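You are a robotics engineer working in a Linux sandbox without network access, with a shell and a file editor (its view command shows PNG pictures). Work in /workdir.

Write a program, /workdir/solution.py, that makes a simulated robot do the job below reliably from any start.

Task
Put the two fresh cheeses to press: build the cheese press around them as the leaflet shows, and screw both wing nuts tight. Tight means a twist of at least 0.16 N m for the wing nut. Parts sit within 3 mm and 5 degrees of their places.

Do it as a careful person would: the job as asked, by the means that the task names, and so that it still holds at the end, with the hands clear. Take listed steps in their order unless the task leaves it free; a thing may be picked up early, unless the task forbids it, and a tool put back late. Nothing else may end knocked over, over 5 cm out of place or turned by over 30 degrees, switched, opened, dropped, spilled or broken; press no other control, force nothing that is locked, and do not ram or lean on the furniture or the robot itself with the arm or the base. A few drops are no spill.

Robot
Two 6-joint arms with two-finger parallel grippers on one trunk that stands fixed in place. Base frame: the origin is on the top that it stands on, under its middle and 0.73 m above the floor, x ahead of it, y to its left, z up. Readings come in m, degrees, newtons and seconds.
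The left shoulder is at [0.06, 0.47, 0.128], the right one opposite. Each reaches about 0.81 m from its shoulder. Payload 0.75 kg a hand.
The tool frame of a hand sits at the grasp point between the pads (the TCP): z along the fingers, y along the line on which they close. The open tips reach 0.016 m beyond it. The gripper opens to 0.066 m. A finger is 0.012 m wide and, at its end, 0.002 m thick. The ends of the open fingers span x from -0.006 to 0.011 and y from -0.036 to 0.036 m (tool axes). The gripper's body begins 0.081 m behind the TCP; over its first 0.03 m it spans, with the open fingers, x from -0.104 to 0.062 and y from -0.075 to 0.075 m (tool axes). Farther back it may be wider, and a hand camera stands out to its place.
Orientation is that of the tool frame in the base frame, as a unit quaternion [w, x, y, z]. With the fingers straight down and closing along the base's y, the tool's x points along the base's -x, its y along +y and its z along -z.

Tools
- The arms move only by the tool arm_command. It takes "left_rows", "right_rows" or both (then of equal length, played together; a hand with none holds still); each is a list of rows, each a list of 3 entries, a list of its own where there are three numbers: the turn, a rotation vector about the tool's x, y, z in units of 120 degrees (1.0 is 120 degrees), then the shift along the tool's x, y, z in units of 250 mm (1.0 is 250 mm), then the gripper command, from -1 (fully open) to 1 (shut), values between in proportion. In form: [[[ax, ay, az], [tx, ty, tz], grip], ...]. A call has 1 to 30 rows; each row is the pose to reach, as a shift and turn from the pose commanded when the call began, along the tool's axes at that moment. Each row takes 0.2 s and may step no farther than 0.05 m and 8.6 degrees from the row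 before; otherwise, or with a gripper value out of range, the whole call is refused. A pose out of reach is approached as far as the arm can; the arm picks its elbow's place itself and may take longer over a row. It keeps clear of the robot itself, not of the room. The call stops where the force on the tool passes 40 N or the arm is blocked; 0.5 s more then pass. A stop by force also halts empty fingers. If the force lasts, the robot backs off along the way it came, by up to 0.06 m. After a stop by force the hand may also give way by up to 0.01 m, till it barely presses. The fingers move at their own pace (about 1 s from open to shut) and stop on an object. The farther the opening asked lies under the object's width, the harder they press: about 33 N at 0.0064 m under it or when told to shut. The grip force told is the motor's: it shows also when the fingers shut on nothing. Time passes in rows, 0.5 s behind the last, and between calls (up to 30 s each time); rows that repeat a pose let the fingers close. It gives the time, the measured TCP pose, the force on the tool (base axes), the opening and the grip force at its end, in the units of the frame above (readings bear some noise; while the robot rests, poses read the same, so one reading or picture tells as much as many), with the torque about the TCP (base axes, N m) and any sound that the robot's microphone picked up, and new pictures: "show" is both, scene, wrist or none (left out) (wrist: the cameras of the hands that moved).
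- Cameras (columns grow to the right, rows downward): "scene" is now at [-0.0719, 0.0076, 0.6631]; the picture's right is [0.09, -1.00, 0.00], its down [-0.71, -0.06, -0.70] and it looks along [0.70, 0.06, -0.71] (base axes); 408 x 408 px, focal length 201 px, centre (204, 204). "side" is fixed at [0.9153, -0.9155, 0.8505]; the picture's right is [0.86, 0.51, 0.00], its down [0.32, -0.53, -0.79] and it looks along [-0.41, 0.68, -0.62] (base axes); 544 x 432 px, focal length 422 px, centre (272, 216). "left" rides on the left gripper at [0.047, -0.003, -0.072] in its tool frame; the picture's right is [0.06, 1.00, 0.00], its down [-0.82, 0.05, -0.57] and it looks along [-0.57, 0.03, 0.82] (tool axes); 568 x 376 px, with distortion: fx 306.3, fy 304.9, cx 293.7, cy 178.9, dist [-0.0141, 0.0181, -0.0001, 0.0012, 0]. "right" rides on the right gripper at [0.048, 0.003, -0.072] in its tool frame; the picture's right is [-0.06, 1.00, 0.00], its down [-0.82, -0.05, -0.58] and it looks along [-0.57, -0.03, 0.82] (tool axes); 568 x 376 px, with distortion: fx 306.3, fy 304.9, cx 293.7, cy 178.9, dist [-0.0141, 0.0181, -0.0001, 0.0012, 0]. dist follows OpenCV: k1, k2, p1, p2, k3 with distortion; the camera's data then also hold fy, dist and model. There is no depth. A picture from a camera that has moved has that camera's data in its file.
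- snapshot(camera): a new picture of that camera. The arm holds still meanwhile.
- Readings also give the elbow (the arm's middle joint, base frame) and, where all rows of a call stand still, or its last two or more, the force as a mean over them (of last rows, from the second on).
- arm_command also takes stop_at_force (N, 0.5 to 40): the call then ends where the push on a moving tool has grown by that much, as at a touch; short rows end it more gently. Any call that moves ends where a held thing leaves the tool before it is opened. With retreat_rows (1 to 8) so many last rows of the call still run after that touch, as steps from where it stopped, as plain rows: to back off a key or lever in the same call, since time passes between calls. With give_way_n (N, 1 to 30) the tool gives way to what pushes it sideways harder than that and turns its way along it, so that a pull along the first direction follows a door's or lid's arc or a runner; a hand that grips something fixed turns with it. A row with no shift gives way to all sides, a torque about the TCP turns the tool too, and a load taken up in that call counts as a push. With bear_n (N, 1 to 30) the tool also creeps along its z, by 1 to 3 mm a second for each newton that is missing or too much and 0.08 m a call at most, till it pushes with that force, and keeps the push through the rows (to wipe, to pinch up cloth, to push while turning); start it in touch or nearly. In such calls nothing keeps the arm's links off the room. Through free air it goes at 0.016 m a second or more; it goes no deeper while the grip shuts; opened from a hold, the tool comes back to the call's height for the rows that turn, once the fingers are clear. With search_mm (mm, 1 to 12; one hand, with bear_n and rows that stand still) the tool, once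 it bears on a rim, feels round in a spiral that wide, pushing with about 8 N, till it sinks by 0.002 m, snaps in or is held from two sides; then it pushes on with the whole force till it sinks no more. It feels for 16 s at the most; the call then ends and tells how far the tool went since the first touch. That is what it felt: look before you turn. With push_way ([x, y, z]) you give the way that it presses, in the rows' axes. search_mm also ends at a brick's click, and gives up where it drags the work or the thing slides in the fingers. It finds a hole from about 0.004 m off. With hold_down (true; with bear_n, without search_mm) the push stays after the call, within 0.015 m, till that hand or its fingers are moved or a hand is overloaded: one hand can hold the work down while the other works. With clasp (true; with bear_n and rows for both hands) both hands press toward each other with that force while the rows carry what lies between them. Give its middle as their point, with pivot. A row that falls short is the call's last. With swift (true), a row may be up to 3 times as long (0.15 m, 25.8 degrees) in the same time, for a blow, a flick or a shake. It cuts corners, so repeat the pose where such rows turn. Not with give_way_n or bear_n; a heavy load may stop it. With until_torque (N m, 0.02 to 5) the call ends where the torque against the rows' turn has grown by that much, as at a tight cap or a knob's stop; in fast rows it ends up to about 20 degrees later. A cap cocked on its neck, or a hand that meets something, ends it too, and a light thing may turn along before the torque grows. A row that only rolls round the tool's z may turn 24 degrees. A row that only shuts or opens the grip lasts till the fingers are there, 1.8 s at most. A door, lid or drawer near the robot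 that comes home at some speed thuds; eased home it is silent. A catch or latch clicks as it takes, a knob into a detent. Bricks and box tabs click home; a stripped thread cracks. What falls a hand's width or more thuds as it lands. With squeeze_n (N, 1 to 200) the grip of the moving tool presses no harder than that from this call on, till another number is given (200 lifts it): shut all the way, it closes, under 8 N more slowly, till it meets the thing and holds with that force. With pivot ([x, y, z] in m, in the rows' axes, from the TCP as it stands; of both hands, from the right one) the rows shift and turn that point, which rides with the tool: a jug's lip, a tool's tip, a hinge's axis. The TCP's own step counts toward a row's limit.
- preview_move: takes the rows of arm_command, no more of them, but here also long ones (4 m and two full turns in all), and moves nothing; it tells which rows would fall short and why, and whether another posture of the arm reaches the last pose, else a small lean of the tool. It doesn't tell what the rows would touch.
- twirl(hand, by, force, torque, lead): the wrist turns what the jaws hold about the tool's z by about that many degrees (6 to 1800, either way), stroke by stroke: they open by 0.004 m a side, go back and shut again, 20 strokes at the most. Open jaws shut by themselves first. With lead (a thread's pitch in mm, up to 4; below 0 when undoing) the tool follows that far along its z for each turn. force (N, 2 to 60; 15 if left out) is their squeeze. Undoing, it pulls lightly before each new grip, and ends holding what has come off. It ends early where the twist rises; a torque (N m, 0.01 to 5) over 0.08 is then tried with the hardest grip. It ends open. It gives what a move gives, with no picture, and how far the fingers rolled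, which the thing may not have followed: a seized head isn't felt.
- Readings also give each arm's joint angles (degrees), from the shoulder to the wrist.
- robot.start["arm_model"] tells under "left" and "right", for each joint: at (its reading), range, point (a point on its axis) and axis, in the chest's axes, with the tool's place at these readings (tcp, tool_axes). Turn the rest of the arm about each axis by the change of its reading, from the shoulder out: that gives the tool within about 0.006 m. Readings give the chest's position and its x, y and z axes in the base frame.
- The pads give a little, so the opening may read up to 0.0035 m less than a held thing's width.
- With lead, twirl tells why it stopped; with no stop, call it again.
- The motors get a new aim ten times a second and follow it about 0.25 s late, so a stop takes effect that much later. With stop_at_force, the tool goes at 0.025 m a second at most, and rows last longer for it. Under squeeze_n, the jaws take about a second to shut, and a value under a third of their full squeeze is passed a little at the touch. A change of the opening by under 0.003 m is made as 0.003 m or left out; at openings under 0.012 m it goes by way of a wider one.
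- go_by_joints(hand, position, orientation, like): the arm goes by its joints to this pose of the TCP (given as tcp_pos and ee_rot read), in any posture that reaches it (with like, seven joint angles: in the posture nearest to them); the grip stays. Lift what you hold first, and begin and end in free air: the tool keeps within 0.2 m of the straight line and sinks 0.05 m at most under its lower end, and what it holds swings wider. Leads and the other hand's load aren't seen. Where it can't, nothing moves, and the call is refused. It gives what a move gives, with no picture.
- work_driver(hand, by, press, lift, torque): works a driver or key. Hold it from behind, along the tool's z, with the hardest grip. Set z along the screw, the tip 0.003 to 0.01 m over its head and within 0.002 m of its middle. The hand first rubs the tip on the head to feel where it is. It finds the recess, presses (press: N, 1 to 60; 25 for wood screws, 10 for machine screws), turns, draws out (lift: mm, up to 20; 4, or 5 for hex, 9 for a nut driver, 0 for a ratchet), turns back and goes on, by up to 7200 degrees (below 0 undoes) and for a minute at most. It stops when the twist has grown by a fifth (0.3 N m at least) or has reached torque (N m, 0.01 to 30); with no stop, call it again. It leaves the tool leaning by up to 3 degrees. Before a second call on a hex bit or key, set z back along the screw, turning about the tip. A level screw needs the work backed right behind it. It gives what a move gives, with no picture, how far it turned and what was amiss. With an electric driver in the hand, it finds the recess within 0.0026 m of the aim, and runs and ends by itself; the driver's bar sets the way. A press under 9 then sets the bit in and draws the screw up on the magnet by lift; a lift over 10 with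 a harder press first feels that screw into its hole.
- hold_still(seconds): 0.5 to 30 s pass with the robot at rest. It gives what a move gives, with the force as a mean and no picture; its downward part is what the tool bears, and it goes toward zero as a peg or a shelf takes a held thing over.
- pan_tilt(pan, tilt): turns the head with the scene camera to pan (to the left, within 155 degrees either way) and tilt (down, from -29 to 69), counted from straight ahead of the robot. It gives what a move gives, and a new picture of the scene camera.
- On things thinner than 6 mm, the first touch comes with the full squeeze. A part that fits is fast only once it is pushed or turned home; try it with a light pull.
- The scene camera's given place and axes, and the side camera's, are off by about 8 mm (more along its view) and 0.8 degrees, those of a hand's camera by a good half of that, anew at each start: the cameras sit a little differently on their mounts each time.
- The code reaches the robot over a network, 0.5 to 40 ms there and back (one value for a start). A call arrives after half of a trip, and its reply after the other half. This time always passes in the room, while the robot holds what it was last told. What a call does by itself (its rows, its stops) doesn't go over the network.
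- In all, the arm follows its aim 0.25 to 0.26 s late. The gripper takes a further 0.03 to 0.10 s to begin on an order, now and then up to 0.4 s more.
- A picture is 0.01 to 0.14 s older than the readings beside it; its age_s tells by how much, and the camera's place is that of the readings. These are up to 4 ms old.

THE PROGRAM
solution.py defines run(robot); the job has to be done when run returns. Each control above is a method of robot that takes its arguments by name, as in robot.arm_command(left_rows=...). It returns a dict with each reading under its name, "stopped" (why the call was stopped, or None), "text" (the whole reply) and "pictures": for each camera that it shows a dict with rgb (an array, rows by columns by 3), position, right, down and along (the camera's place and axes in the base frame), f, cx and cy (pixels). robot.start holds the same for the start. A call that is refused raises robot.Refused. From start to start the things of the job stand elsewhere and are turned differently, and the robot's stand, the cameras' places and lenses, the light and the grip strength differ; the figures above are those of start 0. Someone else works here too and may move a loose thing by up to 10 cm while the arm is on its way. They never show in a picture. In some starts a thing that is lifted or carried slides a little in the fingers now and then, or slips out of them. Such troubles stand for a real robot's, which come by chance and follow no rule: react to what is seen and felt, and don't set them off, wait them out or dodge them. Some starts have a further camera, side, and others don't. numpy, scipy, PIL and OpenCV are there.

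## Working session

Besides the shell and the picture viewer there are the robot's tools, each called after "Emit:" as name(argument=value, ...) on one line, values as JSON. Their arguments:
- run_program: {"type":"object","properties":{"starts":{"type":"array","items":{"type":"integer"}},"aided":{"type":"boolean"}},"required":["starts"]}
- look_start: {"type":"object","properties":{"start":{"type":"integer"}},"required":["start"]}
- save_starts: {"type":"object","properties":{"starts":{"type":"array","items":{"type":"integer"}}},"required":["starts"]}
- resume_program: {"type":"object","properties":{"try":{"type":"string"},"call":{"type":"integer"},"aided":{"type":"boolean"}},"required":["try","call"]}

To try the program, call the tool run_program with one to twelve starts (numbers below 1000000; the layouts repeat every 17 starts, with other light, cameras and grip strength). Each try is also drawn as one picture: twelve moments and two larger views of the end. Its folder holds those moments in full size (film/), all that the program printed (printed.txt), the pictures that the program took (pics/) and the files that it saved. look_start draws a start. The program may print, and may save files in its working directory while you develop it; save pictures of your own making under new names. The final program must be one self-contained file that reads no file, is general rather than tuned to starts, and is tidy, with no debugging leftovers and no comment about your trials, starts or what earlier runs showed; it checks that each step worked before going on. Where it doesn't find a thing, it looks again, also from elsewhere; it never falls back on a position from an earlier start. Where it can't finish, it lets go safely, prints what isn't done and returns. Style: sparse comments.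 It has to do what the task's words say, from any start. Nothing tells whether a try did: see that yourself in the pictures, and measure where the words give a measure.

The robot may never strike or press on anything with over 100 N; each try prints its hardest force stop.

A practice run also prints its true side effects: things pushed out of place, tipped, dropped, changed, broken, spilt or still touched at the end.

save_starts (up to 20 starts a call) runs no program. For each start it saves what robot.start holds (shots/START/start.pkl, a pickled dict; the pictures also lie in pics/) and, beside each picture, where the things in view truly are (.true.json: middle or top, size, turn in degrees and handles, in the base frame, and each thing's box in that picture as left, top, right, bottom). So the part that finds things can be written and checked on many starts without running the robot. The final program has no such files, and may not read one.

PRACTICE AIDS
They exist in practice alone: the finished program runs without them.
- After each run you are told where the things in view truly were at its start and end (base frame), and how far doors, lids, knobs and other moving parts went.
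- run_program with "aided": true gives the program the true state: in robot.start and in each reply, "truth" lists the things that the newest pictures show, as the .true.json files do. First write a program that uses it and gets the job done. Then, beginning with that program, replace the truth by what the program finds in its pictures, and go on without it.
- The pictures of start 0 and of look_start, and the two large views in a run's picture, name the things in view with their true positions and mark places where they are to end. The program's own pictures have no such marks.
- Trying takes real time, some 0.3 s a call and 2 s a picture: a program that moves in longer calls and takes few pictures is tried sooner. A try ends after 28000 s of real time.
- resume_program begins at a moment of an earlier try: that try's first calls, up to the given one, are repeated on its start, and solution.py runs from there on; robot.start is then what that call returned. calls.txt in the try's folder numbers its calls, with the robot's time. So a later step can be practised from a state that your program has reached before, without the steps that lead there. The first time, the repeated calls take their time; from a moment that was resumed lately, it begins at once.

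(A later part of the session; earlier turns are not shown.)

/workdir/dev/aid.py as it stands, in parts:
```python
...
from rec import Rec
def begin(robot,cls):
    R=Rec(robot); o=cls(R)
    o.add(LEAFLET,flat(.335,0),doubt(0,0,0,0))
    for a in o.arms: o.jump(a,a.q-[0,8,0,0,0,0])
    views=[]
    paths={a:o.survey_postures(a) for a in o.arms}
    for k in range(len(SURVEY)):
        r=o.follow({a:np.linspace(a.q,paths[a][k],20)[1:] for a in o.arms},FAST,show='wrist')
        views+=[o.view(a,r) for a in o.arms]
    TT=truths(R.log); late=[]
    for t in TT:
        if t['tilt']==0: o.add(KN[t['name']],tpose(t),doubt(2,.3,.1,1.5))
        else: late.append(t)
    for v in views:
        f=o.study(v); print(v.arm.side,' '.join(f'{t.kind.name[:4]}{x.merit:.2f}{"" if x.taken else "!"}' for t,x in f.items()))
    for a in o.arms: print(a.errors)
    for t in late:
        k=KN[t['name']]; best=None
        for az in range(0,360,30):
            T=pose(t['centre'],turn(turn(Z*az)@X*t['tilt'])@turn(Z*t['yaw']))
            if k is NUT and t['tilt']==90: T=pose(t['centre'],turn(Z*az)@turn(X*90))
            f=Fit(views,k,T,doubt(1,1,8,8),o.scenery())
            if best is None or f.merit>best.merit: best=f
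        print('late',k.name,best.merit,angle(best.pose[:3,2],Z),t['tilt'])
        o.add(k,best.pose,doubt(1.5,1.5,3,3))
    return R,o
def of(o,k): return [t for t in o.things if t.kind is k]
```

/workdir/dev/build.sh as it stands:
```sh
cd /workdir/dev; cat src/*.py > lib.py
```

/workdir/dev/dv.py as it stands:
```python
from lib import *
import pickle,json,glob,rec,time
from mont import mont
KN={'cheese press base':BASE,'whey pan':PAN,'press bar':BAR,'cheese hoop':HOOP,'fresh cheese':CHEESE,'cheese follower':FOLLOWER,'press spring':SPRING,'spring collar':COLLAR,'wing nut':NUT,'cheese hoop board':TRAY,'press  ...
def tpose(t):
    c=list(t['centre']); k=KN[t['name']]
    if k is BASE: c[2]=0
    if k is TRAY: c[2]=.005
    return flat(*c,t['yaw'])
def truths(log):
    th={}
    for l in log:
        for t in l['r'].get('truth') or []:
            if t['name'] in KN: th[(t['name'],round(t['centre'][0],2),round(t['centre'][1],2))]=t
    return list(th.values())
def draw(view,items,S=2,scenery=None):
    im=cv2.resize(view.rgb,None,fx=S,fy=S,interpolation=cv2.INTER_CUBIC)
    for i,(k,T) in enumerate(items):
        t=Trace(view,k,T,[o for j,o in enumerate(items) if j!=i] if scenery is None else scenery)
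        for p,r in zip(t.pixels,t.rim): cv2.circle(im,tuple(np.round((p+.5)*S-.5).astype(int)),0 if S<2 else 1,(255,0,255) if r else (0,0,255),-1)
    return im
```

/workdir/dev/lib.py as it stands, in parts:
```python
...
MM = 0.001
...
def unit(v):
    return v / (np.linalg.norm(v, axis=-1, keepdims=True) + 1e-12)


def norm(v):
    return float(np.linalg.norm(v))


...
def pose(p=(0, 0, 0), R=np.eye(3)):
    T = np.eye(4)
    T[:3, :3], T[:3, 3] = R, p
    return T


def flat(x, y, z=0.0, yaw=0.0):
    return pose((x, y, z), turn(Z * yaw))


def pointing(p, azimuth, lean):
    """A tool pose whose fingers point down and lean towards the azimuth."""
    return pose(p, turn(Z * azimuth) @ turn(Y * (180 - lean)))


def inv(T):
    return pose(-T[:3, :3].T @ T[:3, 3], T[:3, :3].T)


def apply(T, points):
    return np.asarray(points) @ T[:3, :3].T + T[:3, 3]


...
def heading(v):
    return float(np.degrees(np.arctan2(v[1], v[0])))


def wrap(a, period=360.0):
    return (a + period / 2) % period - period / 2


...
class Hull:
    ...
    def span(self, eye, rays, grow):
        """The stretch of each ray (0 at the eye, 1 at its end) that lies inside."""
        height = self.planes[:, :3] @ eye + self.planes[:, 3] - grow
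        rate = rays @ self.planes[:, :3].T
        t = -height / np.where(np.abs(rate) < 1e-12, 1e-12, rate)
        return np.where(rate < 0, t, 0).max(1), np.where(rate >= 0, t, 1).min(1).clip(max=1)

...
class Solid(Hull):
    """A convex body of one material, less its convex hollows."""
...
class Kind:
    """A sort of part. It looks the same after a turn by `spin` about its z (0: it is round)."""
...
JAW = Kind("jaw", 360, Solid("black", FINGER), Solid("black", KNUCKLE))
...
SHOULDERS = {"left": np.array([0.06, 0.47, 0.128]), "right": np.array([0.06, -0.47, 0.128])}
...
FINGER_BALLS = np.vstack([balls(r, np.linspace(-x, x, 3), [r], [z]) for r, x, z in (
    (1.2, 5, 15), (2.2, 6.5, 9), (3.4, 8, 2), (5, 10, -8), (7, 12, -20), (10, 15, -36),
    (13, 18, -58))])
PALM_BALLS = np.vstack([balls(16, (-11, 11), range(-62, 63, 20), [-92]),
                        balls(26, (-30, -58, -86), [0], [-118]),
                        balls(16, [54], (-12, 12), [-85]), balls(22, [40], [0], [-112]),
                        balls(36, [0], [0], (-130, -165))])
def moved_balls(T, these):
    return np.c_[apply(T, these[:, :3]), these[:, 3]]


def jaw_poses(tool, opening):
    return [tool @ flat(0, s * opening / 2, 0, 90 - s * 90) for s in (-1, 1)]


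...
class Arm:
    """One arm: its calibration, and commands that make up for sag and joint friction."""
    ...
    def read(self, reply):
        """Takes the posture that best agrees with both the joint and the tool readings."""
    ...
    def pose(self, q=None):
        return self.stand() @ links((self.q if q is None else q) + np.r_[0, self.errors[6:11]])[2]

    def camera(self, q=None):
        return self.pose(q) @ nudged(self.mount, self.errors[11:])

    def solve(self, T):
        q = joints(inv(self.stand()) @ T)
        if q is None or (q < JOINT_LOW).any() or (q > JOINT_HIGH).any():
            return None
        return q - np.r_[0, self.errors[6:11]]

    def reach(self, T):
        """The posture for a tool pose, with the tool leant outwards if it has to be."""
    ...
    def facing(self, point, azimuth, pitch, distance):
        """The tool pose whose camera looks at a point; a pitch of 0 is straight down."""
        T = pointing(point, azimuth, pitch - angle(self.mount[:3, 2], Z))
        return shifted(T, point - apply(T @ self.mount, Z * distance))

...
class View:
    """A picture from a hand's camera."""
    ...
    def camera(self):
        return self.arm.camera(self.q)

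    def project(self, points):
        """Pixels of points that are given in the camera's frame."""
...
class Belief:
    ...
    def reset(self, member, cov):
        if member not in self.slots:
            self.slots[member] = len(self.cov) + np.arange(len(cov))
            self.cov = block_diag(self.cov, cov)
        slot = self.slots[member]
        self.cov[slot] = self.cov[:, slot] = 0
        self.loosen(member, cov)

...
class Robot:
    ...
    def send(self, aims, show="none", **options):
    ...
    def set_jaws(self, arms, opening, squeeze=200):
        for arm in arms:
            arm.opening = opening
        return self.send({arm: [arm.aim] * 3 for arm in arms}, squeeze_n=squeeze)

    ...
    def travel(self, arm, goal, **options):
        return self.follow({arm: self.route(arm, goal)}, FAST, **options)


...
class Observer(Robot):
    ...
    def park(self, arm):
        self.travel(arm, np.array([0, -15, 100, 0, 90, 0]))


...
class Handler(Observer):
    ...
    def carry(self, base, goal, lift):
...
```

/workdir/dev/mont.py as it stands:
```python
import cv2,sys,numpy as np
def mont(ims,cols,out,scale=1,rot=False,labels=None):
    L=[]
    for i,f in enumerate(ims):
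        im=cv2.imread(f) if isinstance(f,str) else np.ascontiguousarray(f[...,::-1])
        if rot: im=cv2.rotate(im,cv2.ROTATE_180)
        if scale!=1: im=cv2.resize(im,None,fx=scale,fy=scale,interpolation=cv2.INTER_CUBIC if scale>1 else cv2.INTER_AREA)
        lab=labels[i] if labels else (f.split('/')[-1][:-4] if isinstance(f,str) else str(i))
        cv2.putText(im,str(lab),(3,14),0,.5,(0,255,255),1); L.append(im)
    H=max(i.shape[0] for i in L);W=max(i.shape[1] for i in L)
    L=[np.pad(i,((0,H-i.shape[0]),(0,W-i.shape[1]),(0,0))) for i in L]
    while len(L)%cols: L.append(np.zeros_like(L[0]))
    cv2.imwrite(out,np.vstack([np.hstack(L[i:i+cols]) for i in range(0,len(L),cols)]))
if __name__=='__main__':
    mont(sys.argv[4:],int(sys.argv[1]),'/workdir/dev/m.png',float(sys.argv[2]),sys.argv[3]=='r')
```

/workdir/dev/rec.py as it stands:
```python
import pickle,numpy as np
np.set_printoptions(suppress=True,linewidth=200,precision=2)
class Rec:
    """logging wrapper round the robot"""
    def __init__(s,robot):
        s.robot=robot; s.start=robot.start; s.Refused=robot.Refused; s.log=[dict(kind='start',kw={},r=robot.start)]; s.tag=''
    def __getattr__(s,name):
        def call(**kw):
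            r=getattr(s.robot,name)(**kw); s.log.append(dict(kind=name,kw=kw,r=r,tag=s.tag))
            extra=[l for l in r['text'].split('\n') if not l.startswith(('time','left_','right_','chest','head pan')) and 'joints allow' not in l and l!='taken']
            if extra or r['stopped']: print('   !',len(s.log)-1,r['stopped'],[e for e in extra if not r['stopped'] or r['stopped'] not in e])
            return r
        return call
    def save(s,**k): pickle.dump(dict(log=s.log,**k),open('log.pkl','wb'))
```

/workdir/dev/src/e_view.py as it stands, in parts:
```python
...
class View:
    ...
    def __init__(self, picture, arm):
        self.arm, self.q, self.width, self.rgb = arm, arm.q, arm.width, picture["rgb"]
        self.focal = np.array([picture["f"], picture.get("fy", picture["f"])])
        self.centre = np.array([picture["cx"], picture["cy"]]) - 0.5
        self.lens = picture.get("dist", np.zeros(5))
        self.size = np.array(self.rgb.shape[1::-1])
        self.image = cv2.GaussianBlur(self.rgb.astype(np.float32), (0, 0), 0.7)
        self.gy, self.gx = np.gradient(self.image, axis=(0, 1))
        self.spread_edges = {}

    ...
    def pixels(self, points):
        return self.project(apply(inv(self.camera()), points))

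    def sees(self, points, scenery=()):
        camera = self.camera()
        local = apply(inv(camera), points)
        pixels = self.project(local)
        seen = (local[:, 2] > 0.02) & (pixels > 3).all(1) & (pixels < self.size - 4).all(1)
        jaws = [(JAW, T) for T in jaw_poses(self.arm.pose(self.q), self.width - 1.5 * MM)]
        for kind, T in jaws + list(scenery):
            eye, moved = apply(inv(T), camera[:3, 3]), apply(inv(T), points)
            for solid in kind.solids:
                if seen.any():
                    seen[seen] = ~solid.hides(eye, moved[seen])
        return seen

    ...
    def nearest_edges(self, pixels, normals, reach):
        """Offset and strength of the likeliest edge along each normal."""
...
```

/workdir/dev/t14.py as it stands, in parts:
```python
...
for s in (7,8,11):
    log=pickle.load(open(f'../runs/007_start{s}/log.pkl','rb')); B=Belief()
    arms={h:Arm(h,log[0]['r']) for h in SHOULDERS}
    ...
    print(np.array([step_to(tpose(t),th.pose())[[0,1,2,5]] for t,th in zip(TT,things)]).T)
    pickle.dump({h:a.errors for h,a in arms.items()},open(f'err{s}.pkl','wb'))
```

View /workdir/dev/m.png

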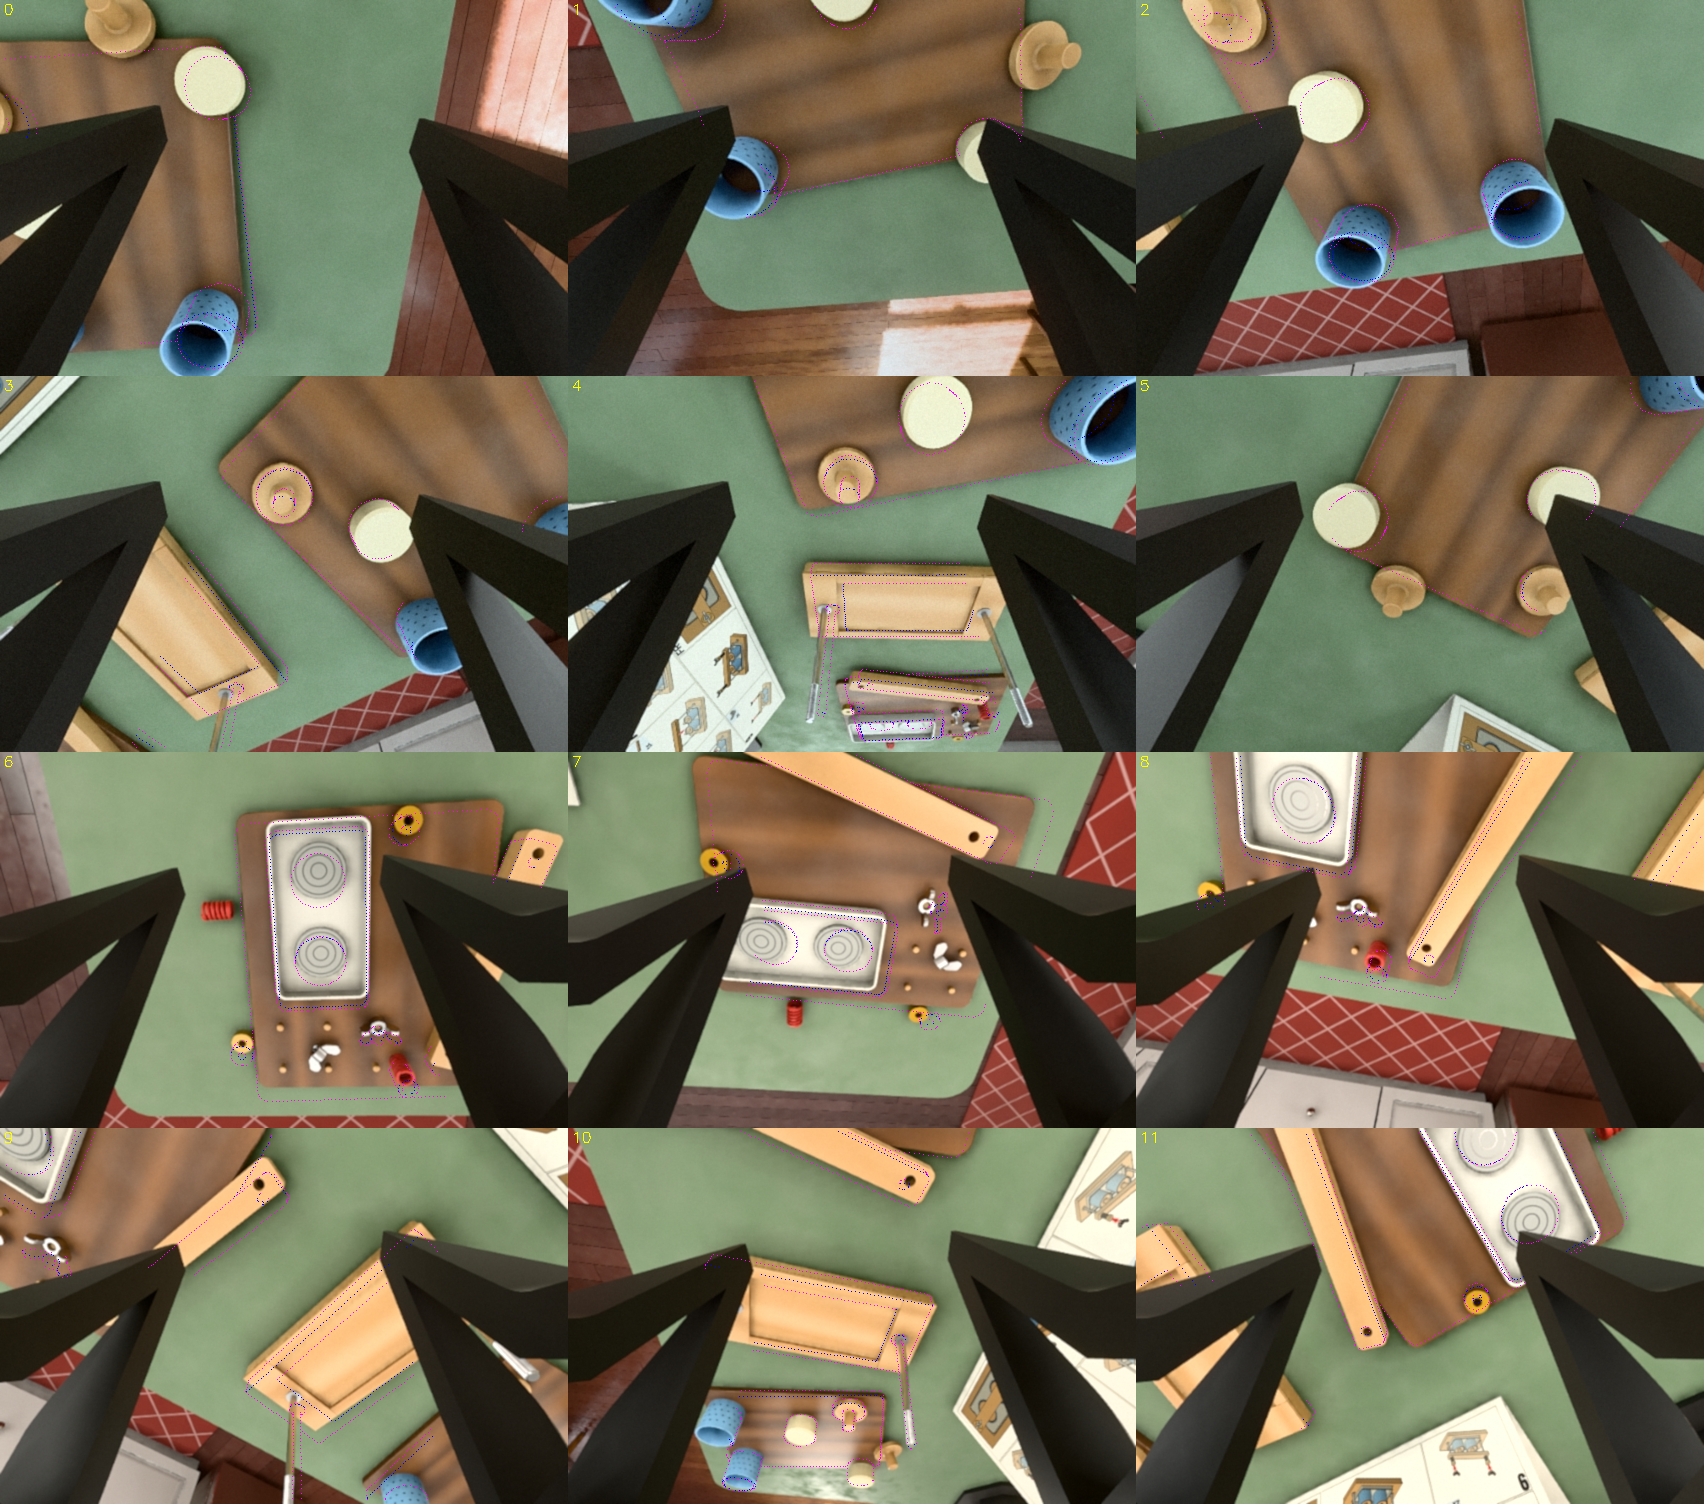

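```bash
cd /workdir/dev; python - <<'E'
s=open('aid.py').read()
s=s.replace("def begin(robot,cls):\n    R=Rec(robot); o=cls(R)\n","def begin(robot,cls,err=None):\n    R=Rec(robot); o=cls(R)\n    if err:\n        E=pickle.load(open(f'/workdir/dev/err{err}.pkl','rb'))\n        for a in o.arms: a.errors=E[a.side]; o.belief.reset(a,np.diag((ARM_DOUBT/5)**2))\n")
open('aid.py','w').write(s)
E
cat > ../solution.py <<'E'
import sys; sys.path.insert(0,'/workdir/dev')
from aid import *
def run(robot):
    R,o=begin(robot,Handler,11)
    try:
        base=of(o,BASE)[0]
        for a in o.arms: o.park(a)
        yaw=heading(base.pose()[:3,0]); yaw+=wrap(90-yaw,180)
        o.carry(base,flat(.415,0,0,yaw),.03)
        for a in o.arms: o.park(a)
        L,Rt=o.arms
        for a in o.arms: o.travel(a,a.reach(pointing([.55,a.shoulder[1]*1.1,.12],0,20)))
        for w in (.066,.045,.025,.008):
            o.set_jaws(o.arms,w); R.tag='own'; o.send({a:[a.aim] for a in o.arms},show='wrist'); R.tag=''
        for a in o.arms: o.park(a)
        o.set_jaws([Rt],.03); o.set_jaws([L],.066)
        for roll in (0,90,45):
            o.travel(Rt,Rt.reach(pointing([.42,-.06,.27],50,30)@flat(0,0,0,roll)))
            p=apply(Rt.pose(),[0,0,-.04])
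            for az,pitch,d in ((-50,80,.2),(-90,70,.17)):
                try: R.tag='finger'; o.travel(L,L.reach(L.facing(p,az,pitch,d)),show='wrist'); R.tag=''
                except Trouble as e: print(e)
            o.park(L)
    finally:
        R.save(errors={a.side:a.errors for a in o.arms})
E
```

```text
(no output)
```

Emit:
run_program(starts=[11], aided=true)

```text
start 11: the program ran to its end; ended at 156 s after 55 calls; force stops 0; side effects: none; picture: runs/013_start11/film.png
truly, at the start (base frame, m): cheese press base middle [0.494, -0.031, 0.08], turned 174.0 degrees; whey pan middle [0.47, -0.395, 0.019], turned -180.0 degrees; press bar middle [0.521, -0.238, 0.019], turned -17.0 degrees; cheese hoop middle [0.646, 0.196, 0.034], turned 128.0 degrees; fresh cheese middle [0.516, 0.207, 0.025], turned 137.0 degrees; cheese follower middle [0.44, 0.153, 0.028], turned 167.0 degrees; press spring middle [0.639, -0.314, 0.025], turned -145.0 degrees; spring collar middle [0.616, -0.484, 0.005], turned -43.0 degrees; cheese hoop middle [0.626, 0.35, 0.034], turned -5.0 degrees; fresh cheese middle [0.399, 0.35, 0.025], turned -180.0 degrees; cheese follower middle [0.355, 0.273, 0.024], turned -1.0 degrees; press spring middle [0.465, -0.495, 0.009], turned 0.0 degrees; spring collar middle [0.39, -0.316, 0.015], turned 119.0 degrees; wing nut middle [0.626, -0.397, 0.018], turned 135.0 degrees; wing nut middle [0.593, -0.338, 0.021], turned 90.0 degrees; leaflet middle [0.179, -0.071, 0.133], turned 90.0 degrees
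truly, at the end (base frame, m): cheese press base middle [0.419, -0.002, 0.09], turned 92.0 degrees; whey pan middle [0.47, -0.395, 0.019], turned -180.0 degrees; press bar middle [0.521, -0.238, 0.019], turned -17.0 degrees; cheese hoop middle [0.646, 0.196, 0.034], turned 128.0 degrees; fresh cheese middle [0.517, 0.208, 0.025], turned 137.0 degrees; cheese follower middle [0.443, 0.153, 0.032], turned 167.0 degrees; press spring middle [0.639, -0.314, 0.025], turned -145.0 degrees; spring collar middle [0.616, -0.484, 0.005], turned -43.0 degrees; cheese hoop middle [0.626, 0.35, 0.034], turned -5.0 degrees; fresh cheese middle [0.4, 0.35, 0.025], turned -180.0 degrees; cheese follower middle [0.356, 0.273, 0.024], turned -1.0 degrees; press spring middle [0.465, -0.495, 0.009], turned 0.0 degrees; spring collar middle [0.39, -0.316, 0.015], turned 119.0 degrees; wing nut middle [0.626, -0.397, 0.018], turned 135.0 degrees; wing nut middle [0.593, -0.338, 0.021], turned 90.0 degrees; leaflet middle [0.179, -0.071, 0.133], turned 90.0 degrees
left tray0.62 hoop0.93 chee0.97
right tray0.75 bar0.98 whey0.82 wing0.67 spri0.85 coll0.81 coll0.94
left tray0.68 hoop0.95 hoop0.91 chee0.98 chee0.80
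right tray0.87 bar0.98 whey0.79 wing0.53 coll0.90 coll0.68
left tray0.87 hoop0.91 hoop0.93 foll0.65 chee0.87
right tray0.88 bar0.94 whey0.78 wing0.60 spri0.72
left pres0.73 tray0.80 hoop0.91 foll0.69 chee0.89
right pres0.74 tray0.70 tray0.73 bar0.88 whey0.78 hoop0.98 wing0.68
left pres0.77 tray0.77 tray0.86 bar0.94 whey0.69 hoop0.91 foll0.57 chee0.90 wing0.50 spri0.48 coll0.00! coll0.77
right pres0.70 tray0.90 tray0.74 bar0.98 hoop0.86 hoop0.74 foll0.65 chee0.80 chee0.74
left tray0.80 hoop0.98 foll0.68 chee0.90 chee0.94
right pres0.67 tray0.82 bar0.97 whey0.78 coll0.77
[-1.46  0.88 -0.78 -0.1   0.48  0.09 -0.26 -0.31 -0.21  0.08 -1.32 -8.73  1.04 14.28 -0.16 -0.06 -0.48]
[-8.59  1.79  0.42 -0.08  0.14  0.37  0.11 -0.59 -1.72 -1.61 -0.3  -2.39  3.09 -4.12 -0.07  0.29  0.04]
late follower 0.6579651352319127 15.57348044379273 17
late spring 0.6494629800638296 84.201211300645 90
late wing nut 0.6595016270998361 89.8873033219785 90
left 1.080426441972336 150 20
right 2.1685588879437794 225 40
[0.0075, 0.0075]
[array([-1.26, -3.57,  7.11]), array([ 3.52, -6.68, -3.64])] [-2.8, -1.5, 9.9] [-0.6, -3.5, 0.8]
[array([ 1.75, -4.65, 19.11]), array([ 6.51, -6.77,  4.79])] [-3.4, 2.4, 16.0] [-5.6, -8.0, 10.1]
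[ 5.42 -3.41 -0.15  0.25 -0.05  1.45]
```

```bash
cd /workdir/dev; cat > t19.py <<'E'
from dv import *
D=pickle.load(open('../runs/013_start11/log.pkl','rb')); log=D['log']
arms={h:Arm(h,log[0]['r']) for h in SHOULDERS}
for h,a in arms.items(): a.errors=D['errors'][h]
ims=[];own=[]
for l in log[1:]:
    for a in arms.values(): a.read(l['r'])
    if l.get('tag')=='finger':
        v=View(l['r']['pictures']['left'],arms['left']); a=arms['right']
        im=cv2.resize((255*(v.rgb/255)**.5).astype(np.uint8),None,fx=1.5,fy=1.5,interpolation=cv2.INTER_CUBIC)
        B=np.vstack([moved_balls(a.pose(),PALM_BALLS)]+[moved_balls(T,FINGER_BALLS) for T in jaw_poses(a.pose(),a.width)])
        loc=apply(inv(v.camera()),B[:,:3])
        for p,r in zip(v.project(loc),B[:,3]/loc[:,2]*306): cv2.circle(im,tuple((p*1.5).astype(int)),int(abs(r)*1.5),(255,0,0),1)
        ims.append(im[::-1,::-1])
mont(ims,2,'m.png')
E
python t19.py
```

```text
(no output)
```

View /workdir/dev/m.png

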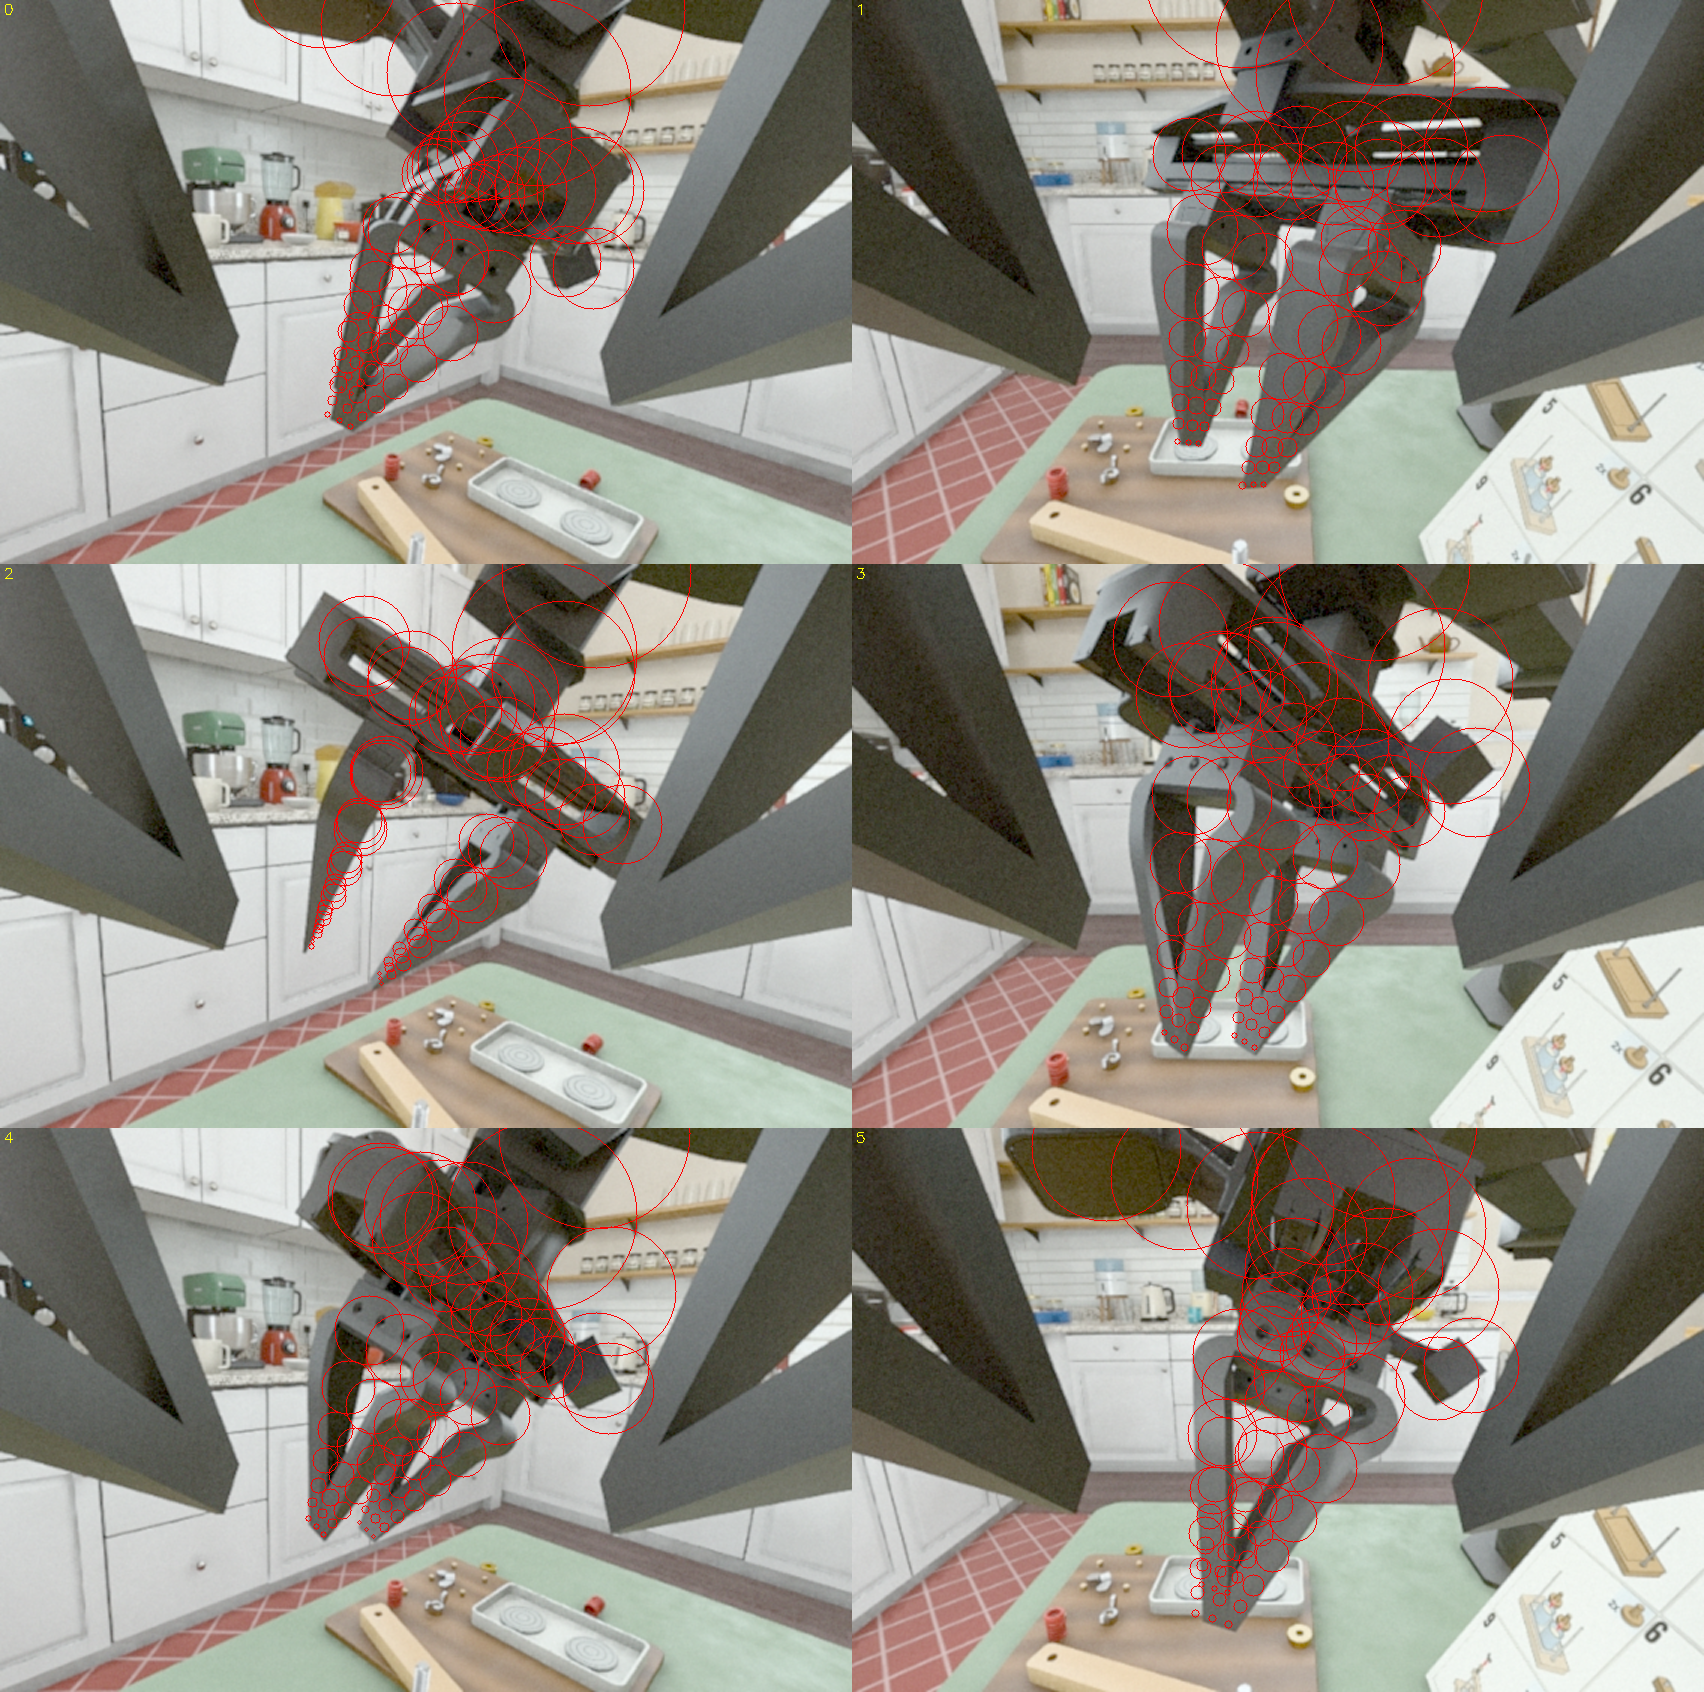

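```bash
cd /workdir/dev; python - <<'E'
p='src/e_view.py'; s=open(p).read()
s=s.replace('''        self.arm, self.q, self.width, self.rgb = arm, arm.q, arm.width, picture["rgb"]
''','''        self.arm, self.q, self.rgb = arm, arm.q, picture["rgb"]
        self.jaws = jaw_poses(np.eye(4), arm.width - 1.5 * MM)
''')
s=s.replace('''        jaws = [(JAW, T) for T in jaw_poses(self.arm.pose(self.q), self.width - 1.5 * MM)]
        for kind, T in jaws + list(scenery):
''','''        for kind, T in [(JAW, self.arm.pose(self.q) @ T) for T in self.jaws] + list(scenery):
''')
open(p,'w').write(s)
E
bash build.sh
cat > t20.py <<'E'
from dv import *
import copy
np.set_printoptions(suppress=True,linewidth=200,precision=2)
D=pickle.load(open('../runs/013_start11/log.pkl','rb')); log=D['log']
arms={h:Arm(h,log[0]['r']) for h in SHOULDERS}
for h,a in arms.items(): a.errors=D['errors'][h]
V=[]
for l in log[1:]:
    for a in arms.values(): a.read(l['r'])
    if l.get('tag')=='own':
        for h,a in arms.items():
            v=View(l['r']['pictures'][h],a); v.jaws=[]; V.append((v,a.pose(),a.width,'11'+h))
    if l.get('tag')=='finger':
        v=View(l['r']['pictures']['left'],arms['left']); V.append((v,arms['right'].pose(),arms['right'].width,'ext'))
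for s in (7,8):
    log=pickle.load(open(f'../runs/007_start{s}/log.pkl','rb')); E=pickle.load(open(f'err{s}.pkl','rb'))
    for h in SHOULDERS:
        a=Arm(h,log[0]['r']); a.errors=E[h]
        for l in [l for l in log[1:] if h in l['r']['pictures']][:30:10]:
            a.read(l['r']); v=View(l['r']['pictures'][h],a); v.jaws=[]; V.append((v,a.pose(),a.width,f'{s}{h}'))
def model(p):
    a,zt,y0,t,b,y1,y2,b2,dx=p
    return np.array([(s*x+dx,y,z) for s in(-1,1) for x,y,z in((a,y0,zt),(a,t,zt),(b,y1,-30),(b2,y2,-30))])*MM
def edges(p):
    P=model(p); out=[]
    for i,j in((0,1),(4,5),(0,4),(1,5),(0,2),(1,3),(4,6),(5,7)):
        out.append(np.linspace(P[i],P[j],22 if j-i==2 else 8)[1:-1])
    return np.vstack(out),np.vstack([np.tile(unit(o[-1]-o[0]),(len(o),1)) for o in out])
p=np.array([6,17,0,2,23,0,18,23,0.])
def obs(p,reach):
    S=Solid('b',model(p)); pts,al=edges(p); res=[]
    for v,tool,w,tag in V:
        for T in jaw_poses(tool,w):
            eye=apply(inv(T),v.camera()[:3,3]); c=S.centre
            # silhouette only: a ray through a point slightly outside misses, through the edge itself grazes
            t0,t1=S.span(eye,(pts-eye)*3,-0.02*MM); sil=(t1-t0)*np.linalg.norm(pts-eye,axis=1)*3<0.2*MM
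            W=apply(T,pts); K=Kind('j',360,S)
            ok=sil&v.sees(W,[(K,U) for U in jaw_poses(tool,w) if U is not T and not np.allclose(U,T)])
            if ok.sum()<3: continue
            px=v.pixels(W[ok]); n=unit((v.pixels(apply(T,pts+al*1e-4)[ok])-px)[:,::-1]*[1,-1])
            n*=np.sign(((px-v.pixels(apply(T,c)))*n).sum(1))[:,None]
            off,st=v.nearest_edges(px,n,reach)
            J=np.array([((v.pixels(apply(T,edges(p+d)[0])[ok])-px)*n).sum(1)/.01 for d in np.eye(len(p))*.01]).T
            res.append((off,np.clip((st-2.5)/8,0,1),J,tag,px,v))
    return res
for reach in (10,8,6,4,3,3):
    res=obs(p,reach); off,w,J=[np.concatenate([r[k] for r in res]) for k in range(3)]; d=np.zeros(len(p))
    for it in range(4):
        W=w/(1+((off-J@d)/(reach*.4))**2)**2; d=np.linalg.solve(J.T@(J*W[:,None])+np.eye(len(p))*.5,J.T@(W*off))
    p=p+d; print(p,np.median(np.abs(off[w>.5])))
for tag in dict.fromkeys(r[3] for r in res):
    o=np.concatenate([r[0][r[1]>.5] for r in res if r[3]==tag]); print(tag,len(o),np.median(np.abs(o)))
ims=[]
for v,*_ in [V[i] for i in (0,1,4,5,8,10,14,17,23)]:
    im=(255*(v.rgb/255)**.5).astype(np.uint8)
    for r in res:
        if r[5] is v:
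            for q in r[4]: cv2.circle(im,tuple(np.rint(q).astype(int)),1,(255,0,0),-1)
    ims.append(im)
mont(ims,3,'m.png')
E
python t20.py
```

```text
[ 7.47 18.09  0.91 -1.05 20.14 -0.59 21.45 19.25 -0.02] 3.853952506756582
[ 7.93 17.24  0.18  0.38 20.71 -0.12 20.71 18.46 -0.16] 4.513880027831885
[ 8.19 16.87  0.32  1.08 20.49  0.12 20.66 18.13 -0.01] 1.1065570432342609
[ 8.16 16.75  0.27  1.4  20.54  0.4  20.36 18.2  -0.  ] 0.6738257676612928
[ 8.18 16.68  0.23  1.47 20.34  0.5  20.36 18.21 -0.01] 0.5935003676262143
[ 8.18 16.7   0.23  1.47 20.28  0.6  20.37 18.21 -0.01] 0.5806678486054014
11left 224 0.8230341598417209
11right 262 0.3881605115085395
ext 283 1.2969313620474274
7left 173 0.18289672514364352
7right 169 0.5467094396207337
8left 179 0.6912534893623241
8right 161 0.4992542182746138
```

View /workdir/dev/m.png

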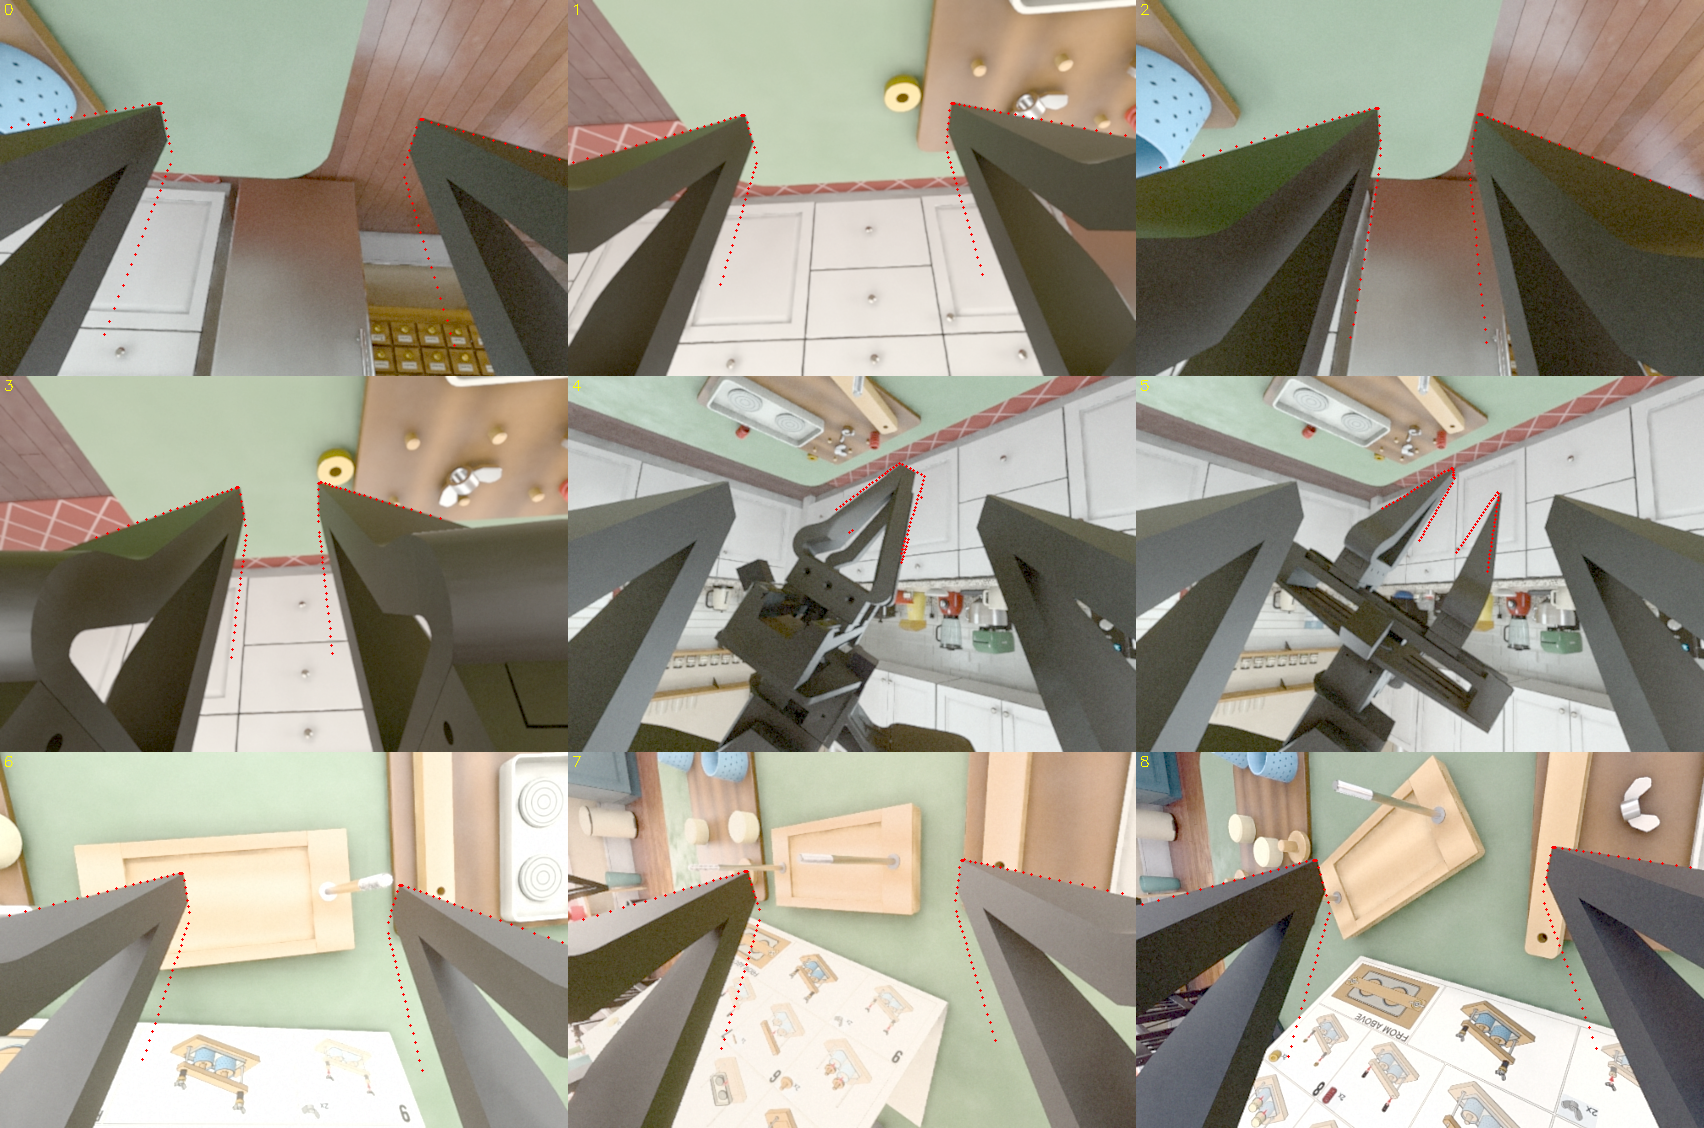

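```bash
cd /workdir/dev; sed -i 's/p=np.array(\[6,17,0,2,23,0,18,23,0.\])/p=np.array([7,17,0,1.5,21,6,20,18,0.])/' t20.py; python t20.py
```

```text
[ 7.08 19.04  1.39  1.52 16.77  4.22 20.44 18.24  0.01] 2.7733865001992566
[ 6.51 20.42  1.86  2.4  16.16  3.89 19.33 18.55  0.01] 1.1510240650292578
[ 5.98 21.75  2.25  2.73 16.08  3.68 18.42 18.83  0.01] 0.9853102863348379
[ 5.73 22.32  2.4   3.02 16.05  3.59 18.01 18.95  0.  ] 0.8178764258191125
[ 5.64 22.44  2.43  3.28 16.01  3.56 17.78 19.   -0.01] 0.756284240660954
[ 5.58 22.54  2.46  3.46 16.03  3.55 17.62 19.03 -0.02] 0.7301952181114181
11left 312 1.166057912499788
11right 369 0.5058830311826596
ext 324 1.522393813152236
7left 294 0.469767443161486
7right 287 0.37954644760064415
8left 295 0.6926690133182657
8right 269 0.8857086446674841
```

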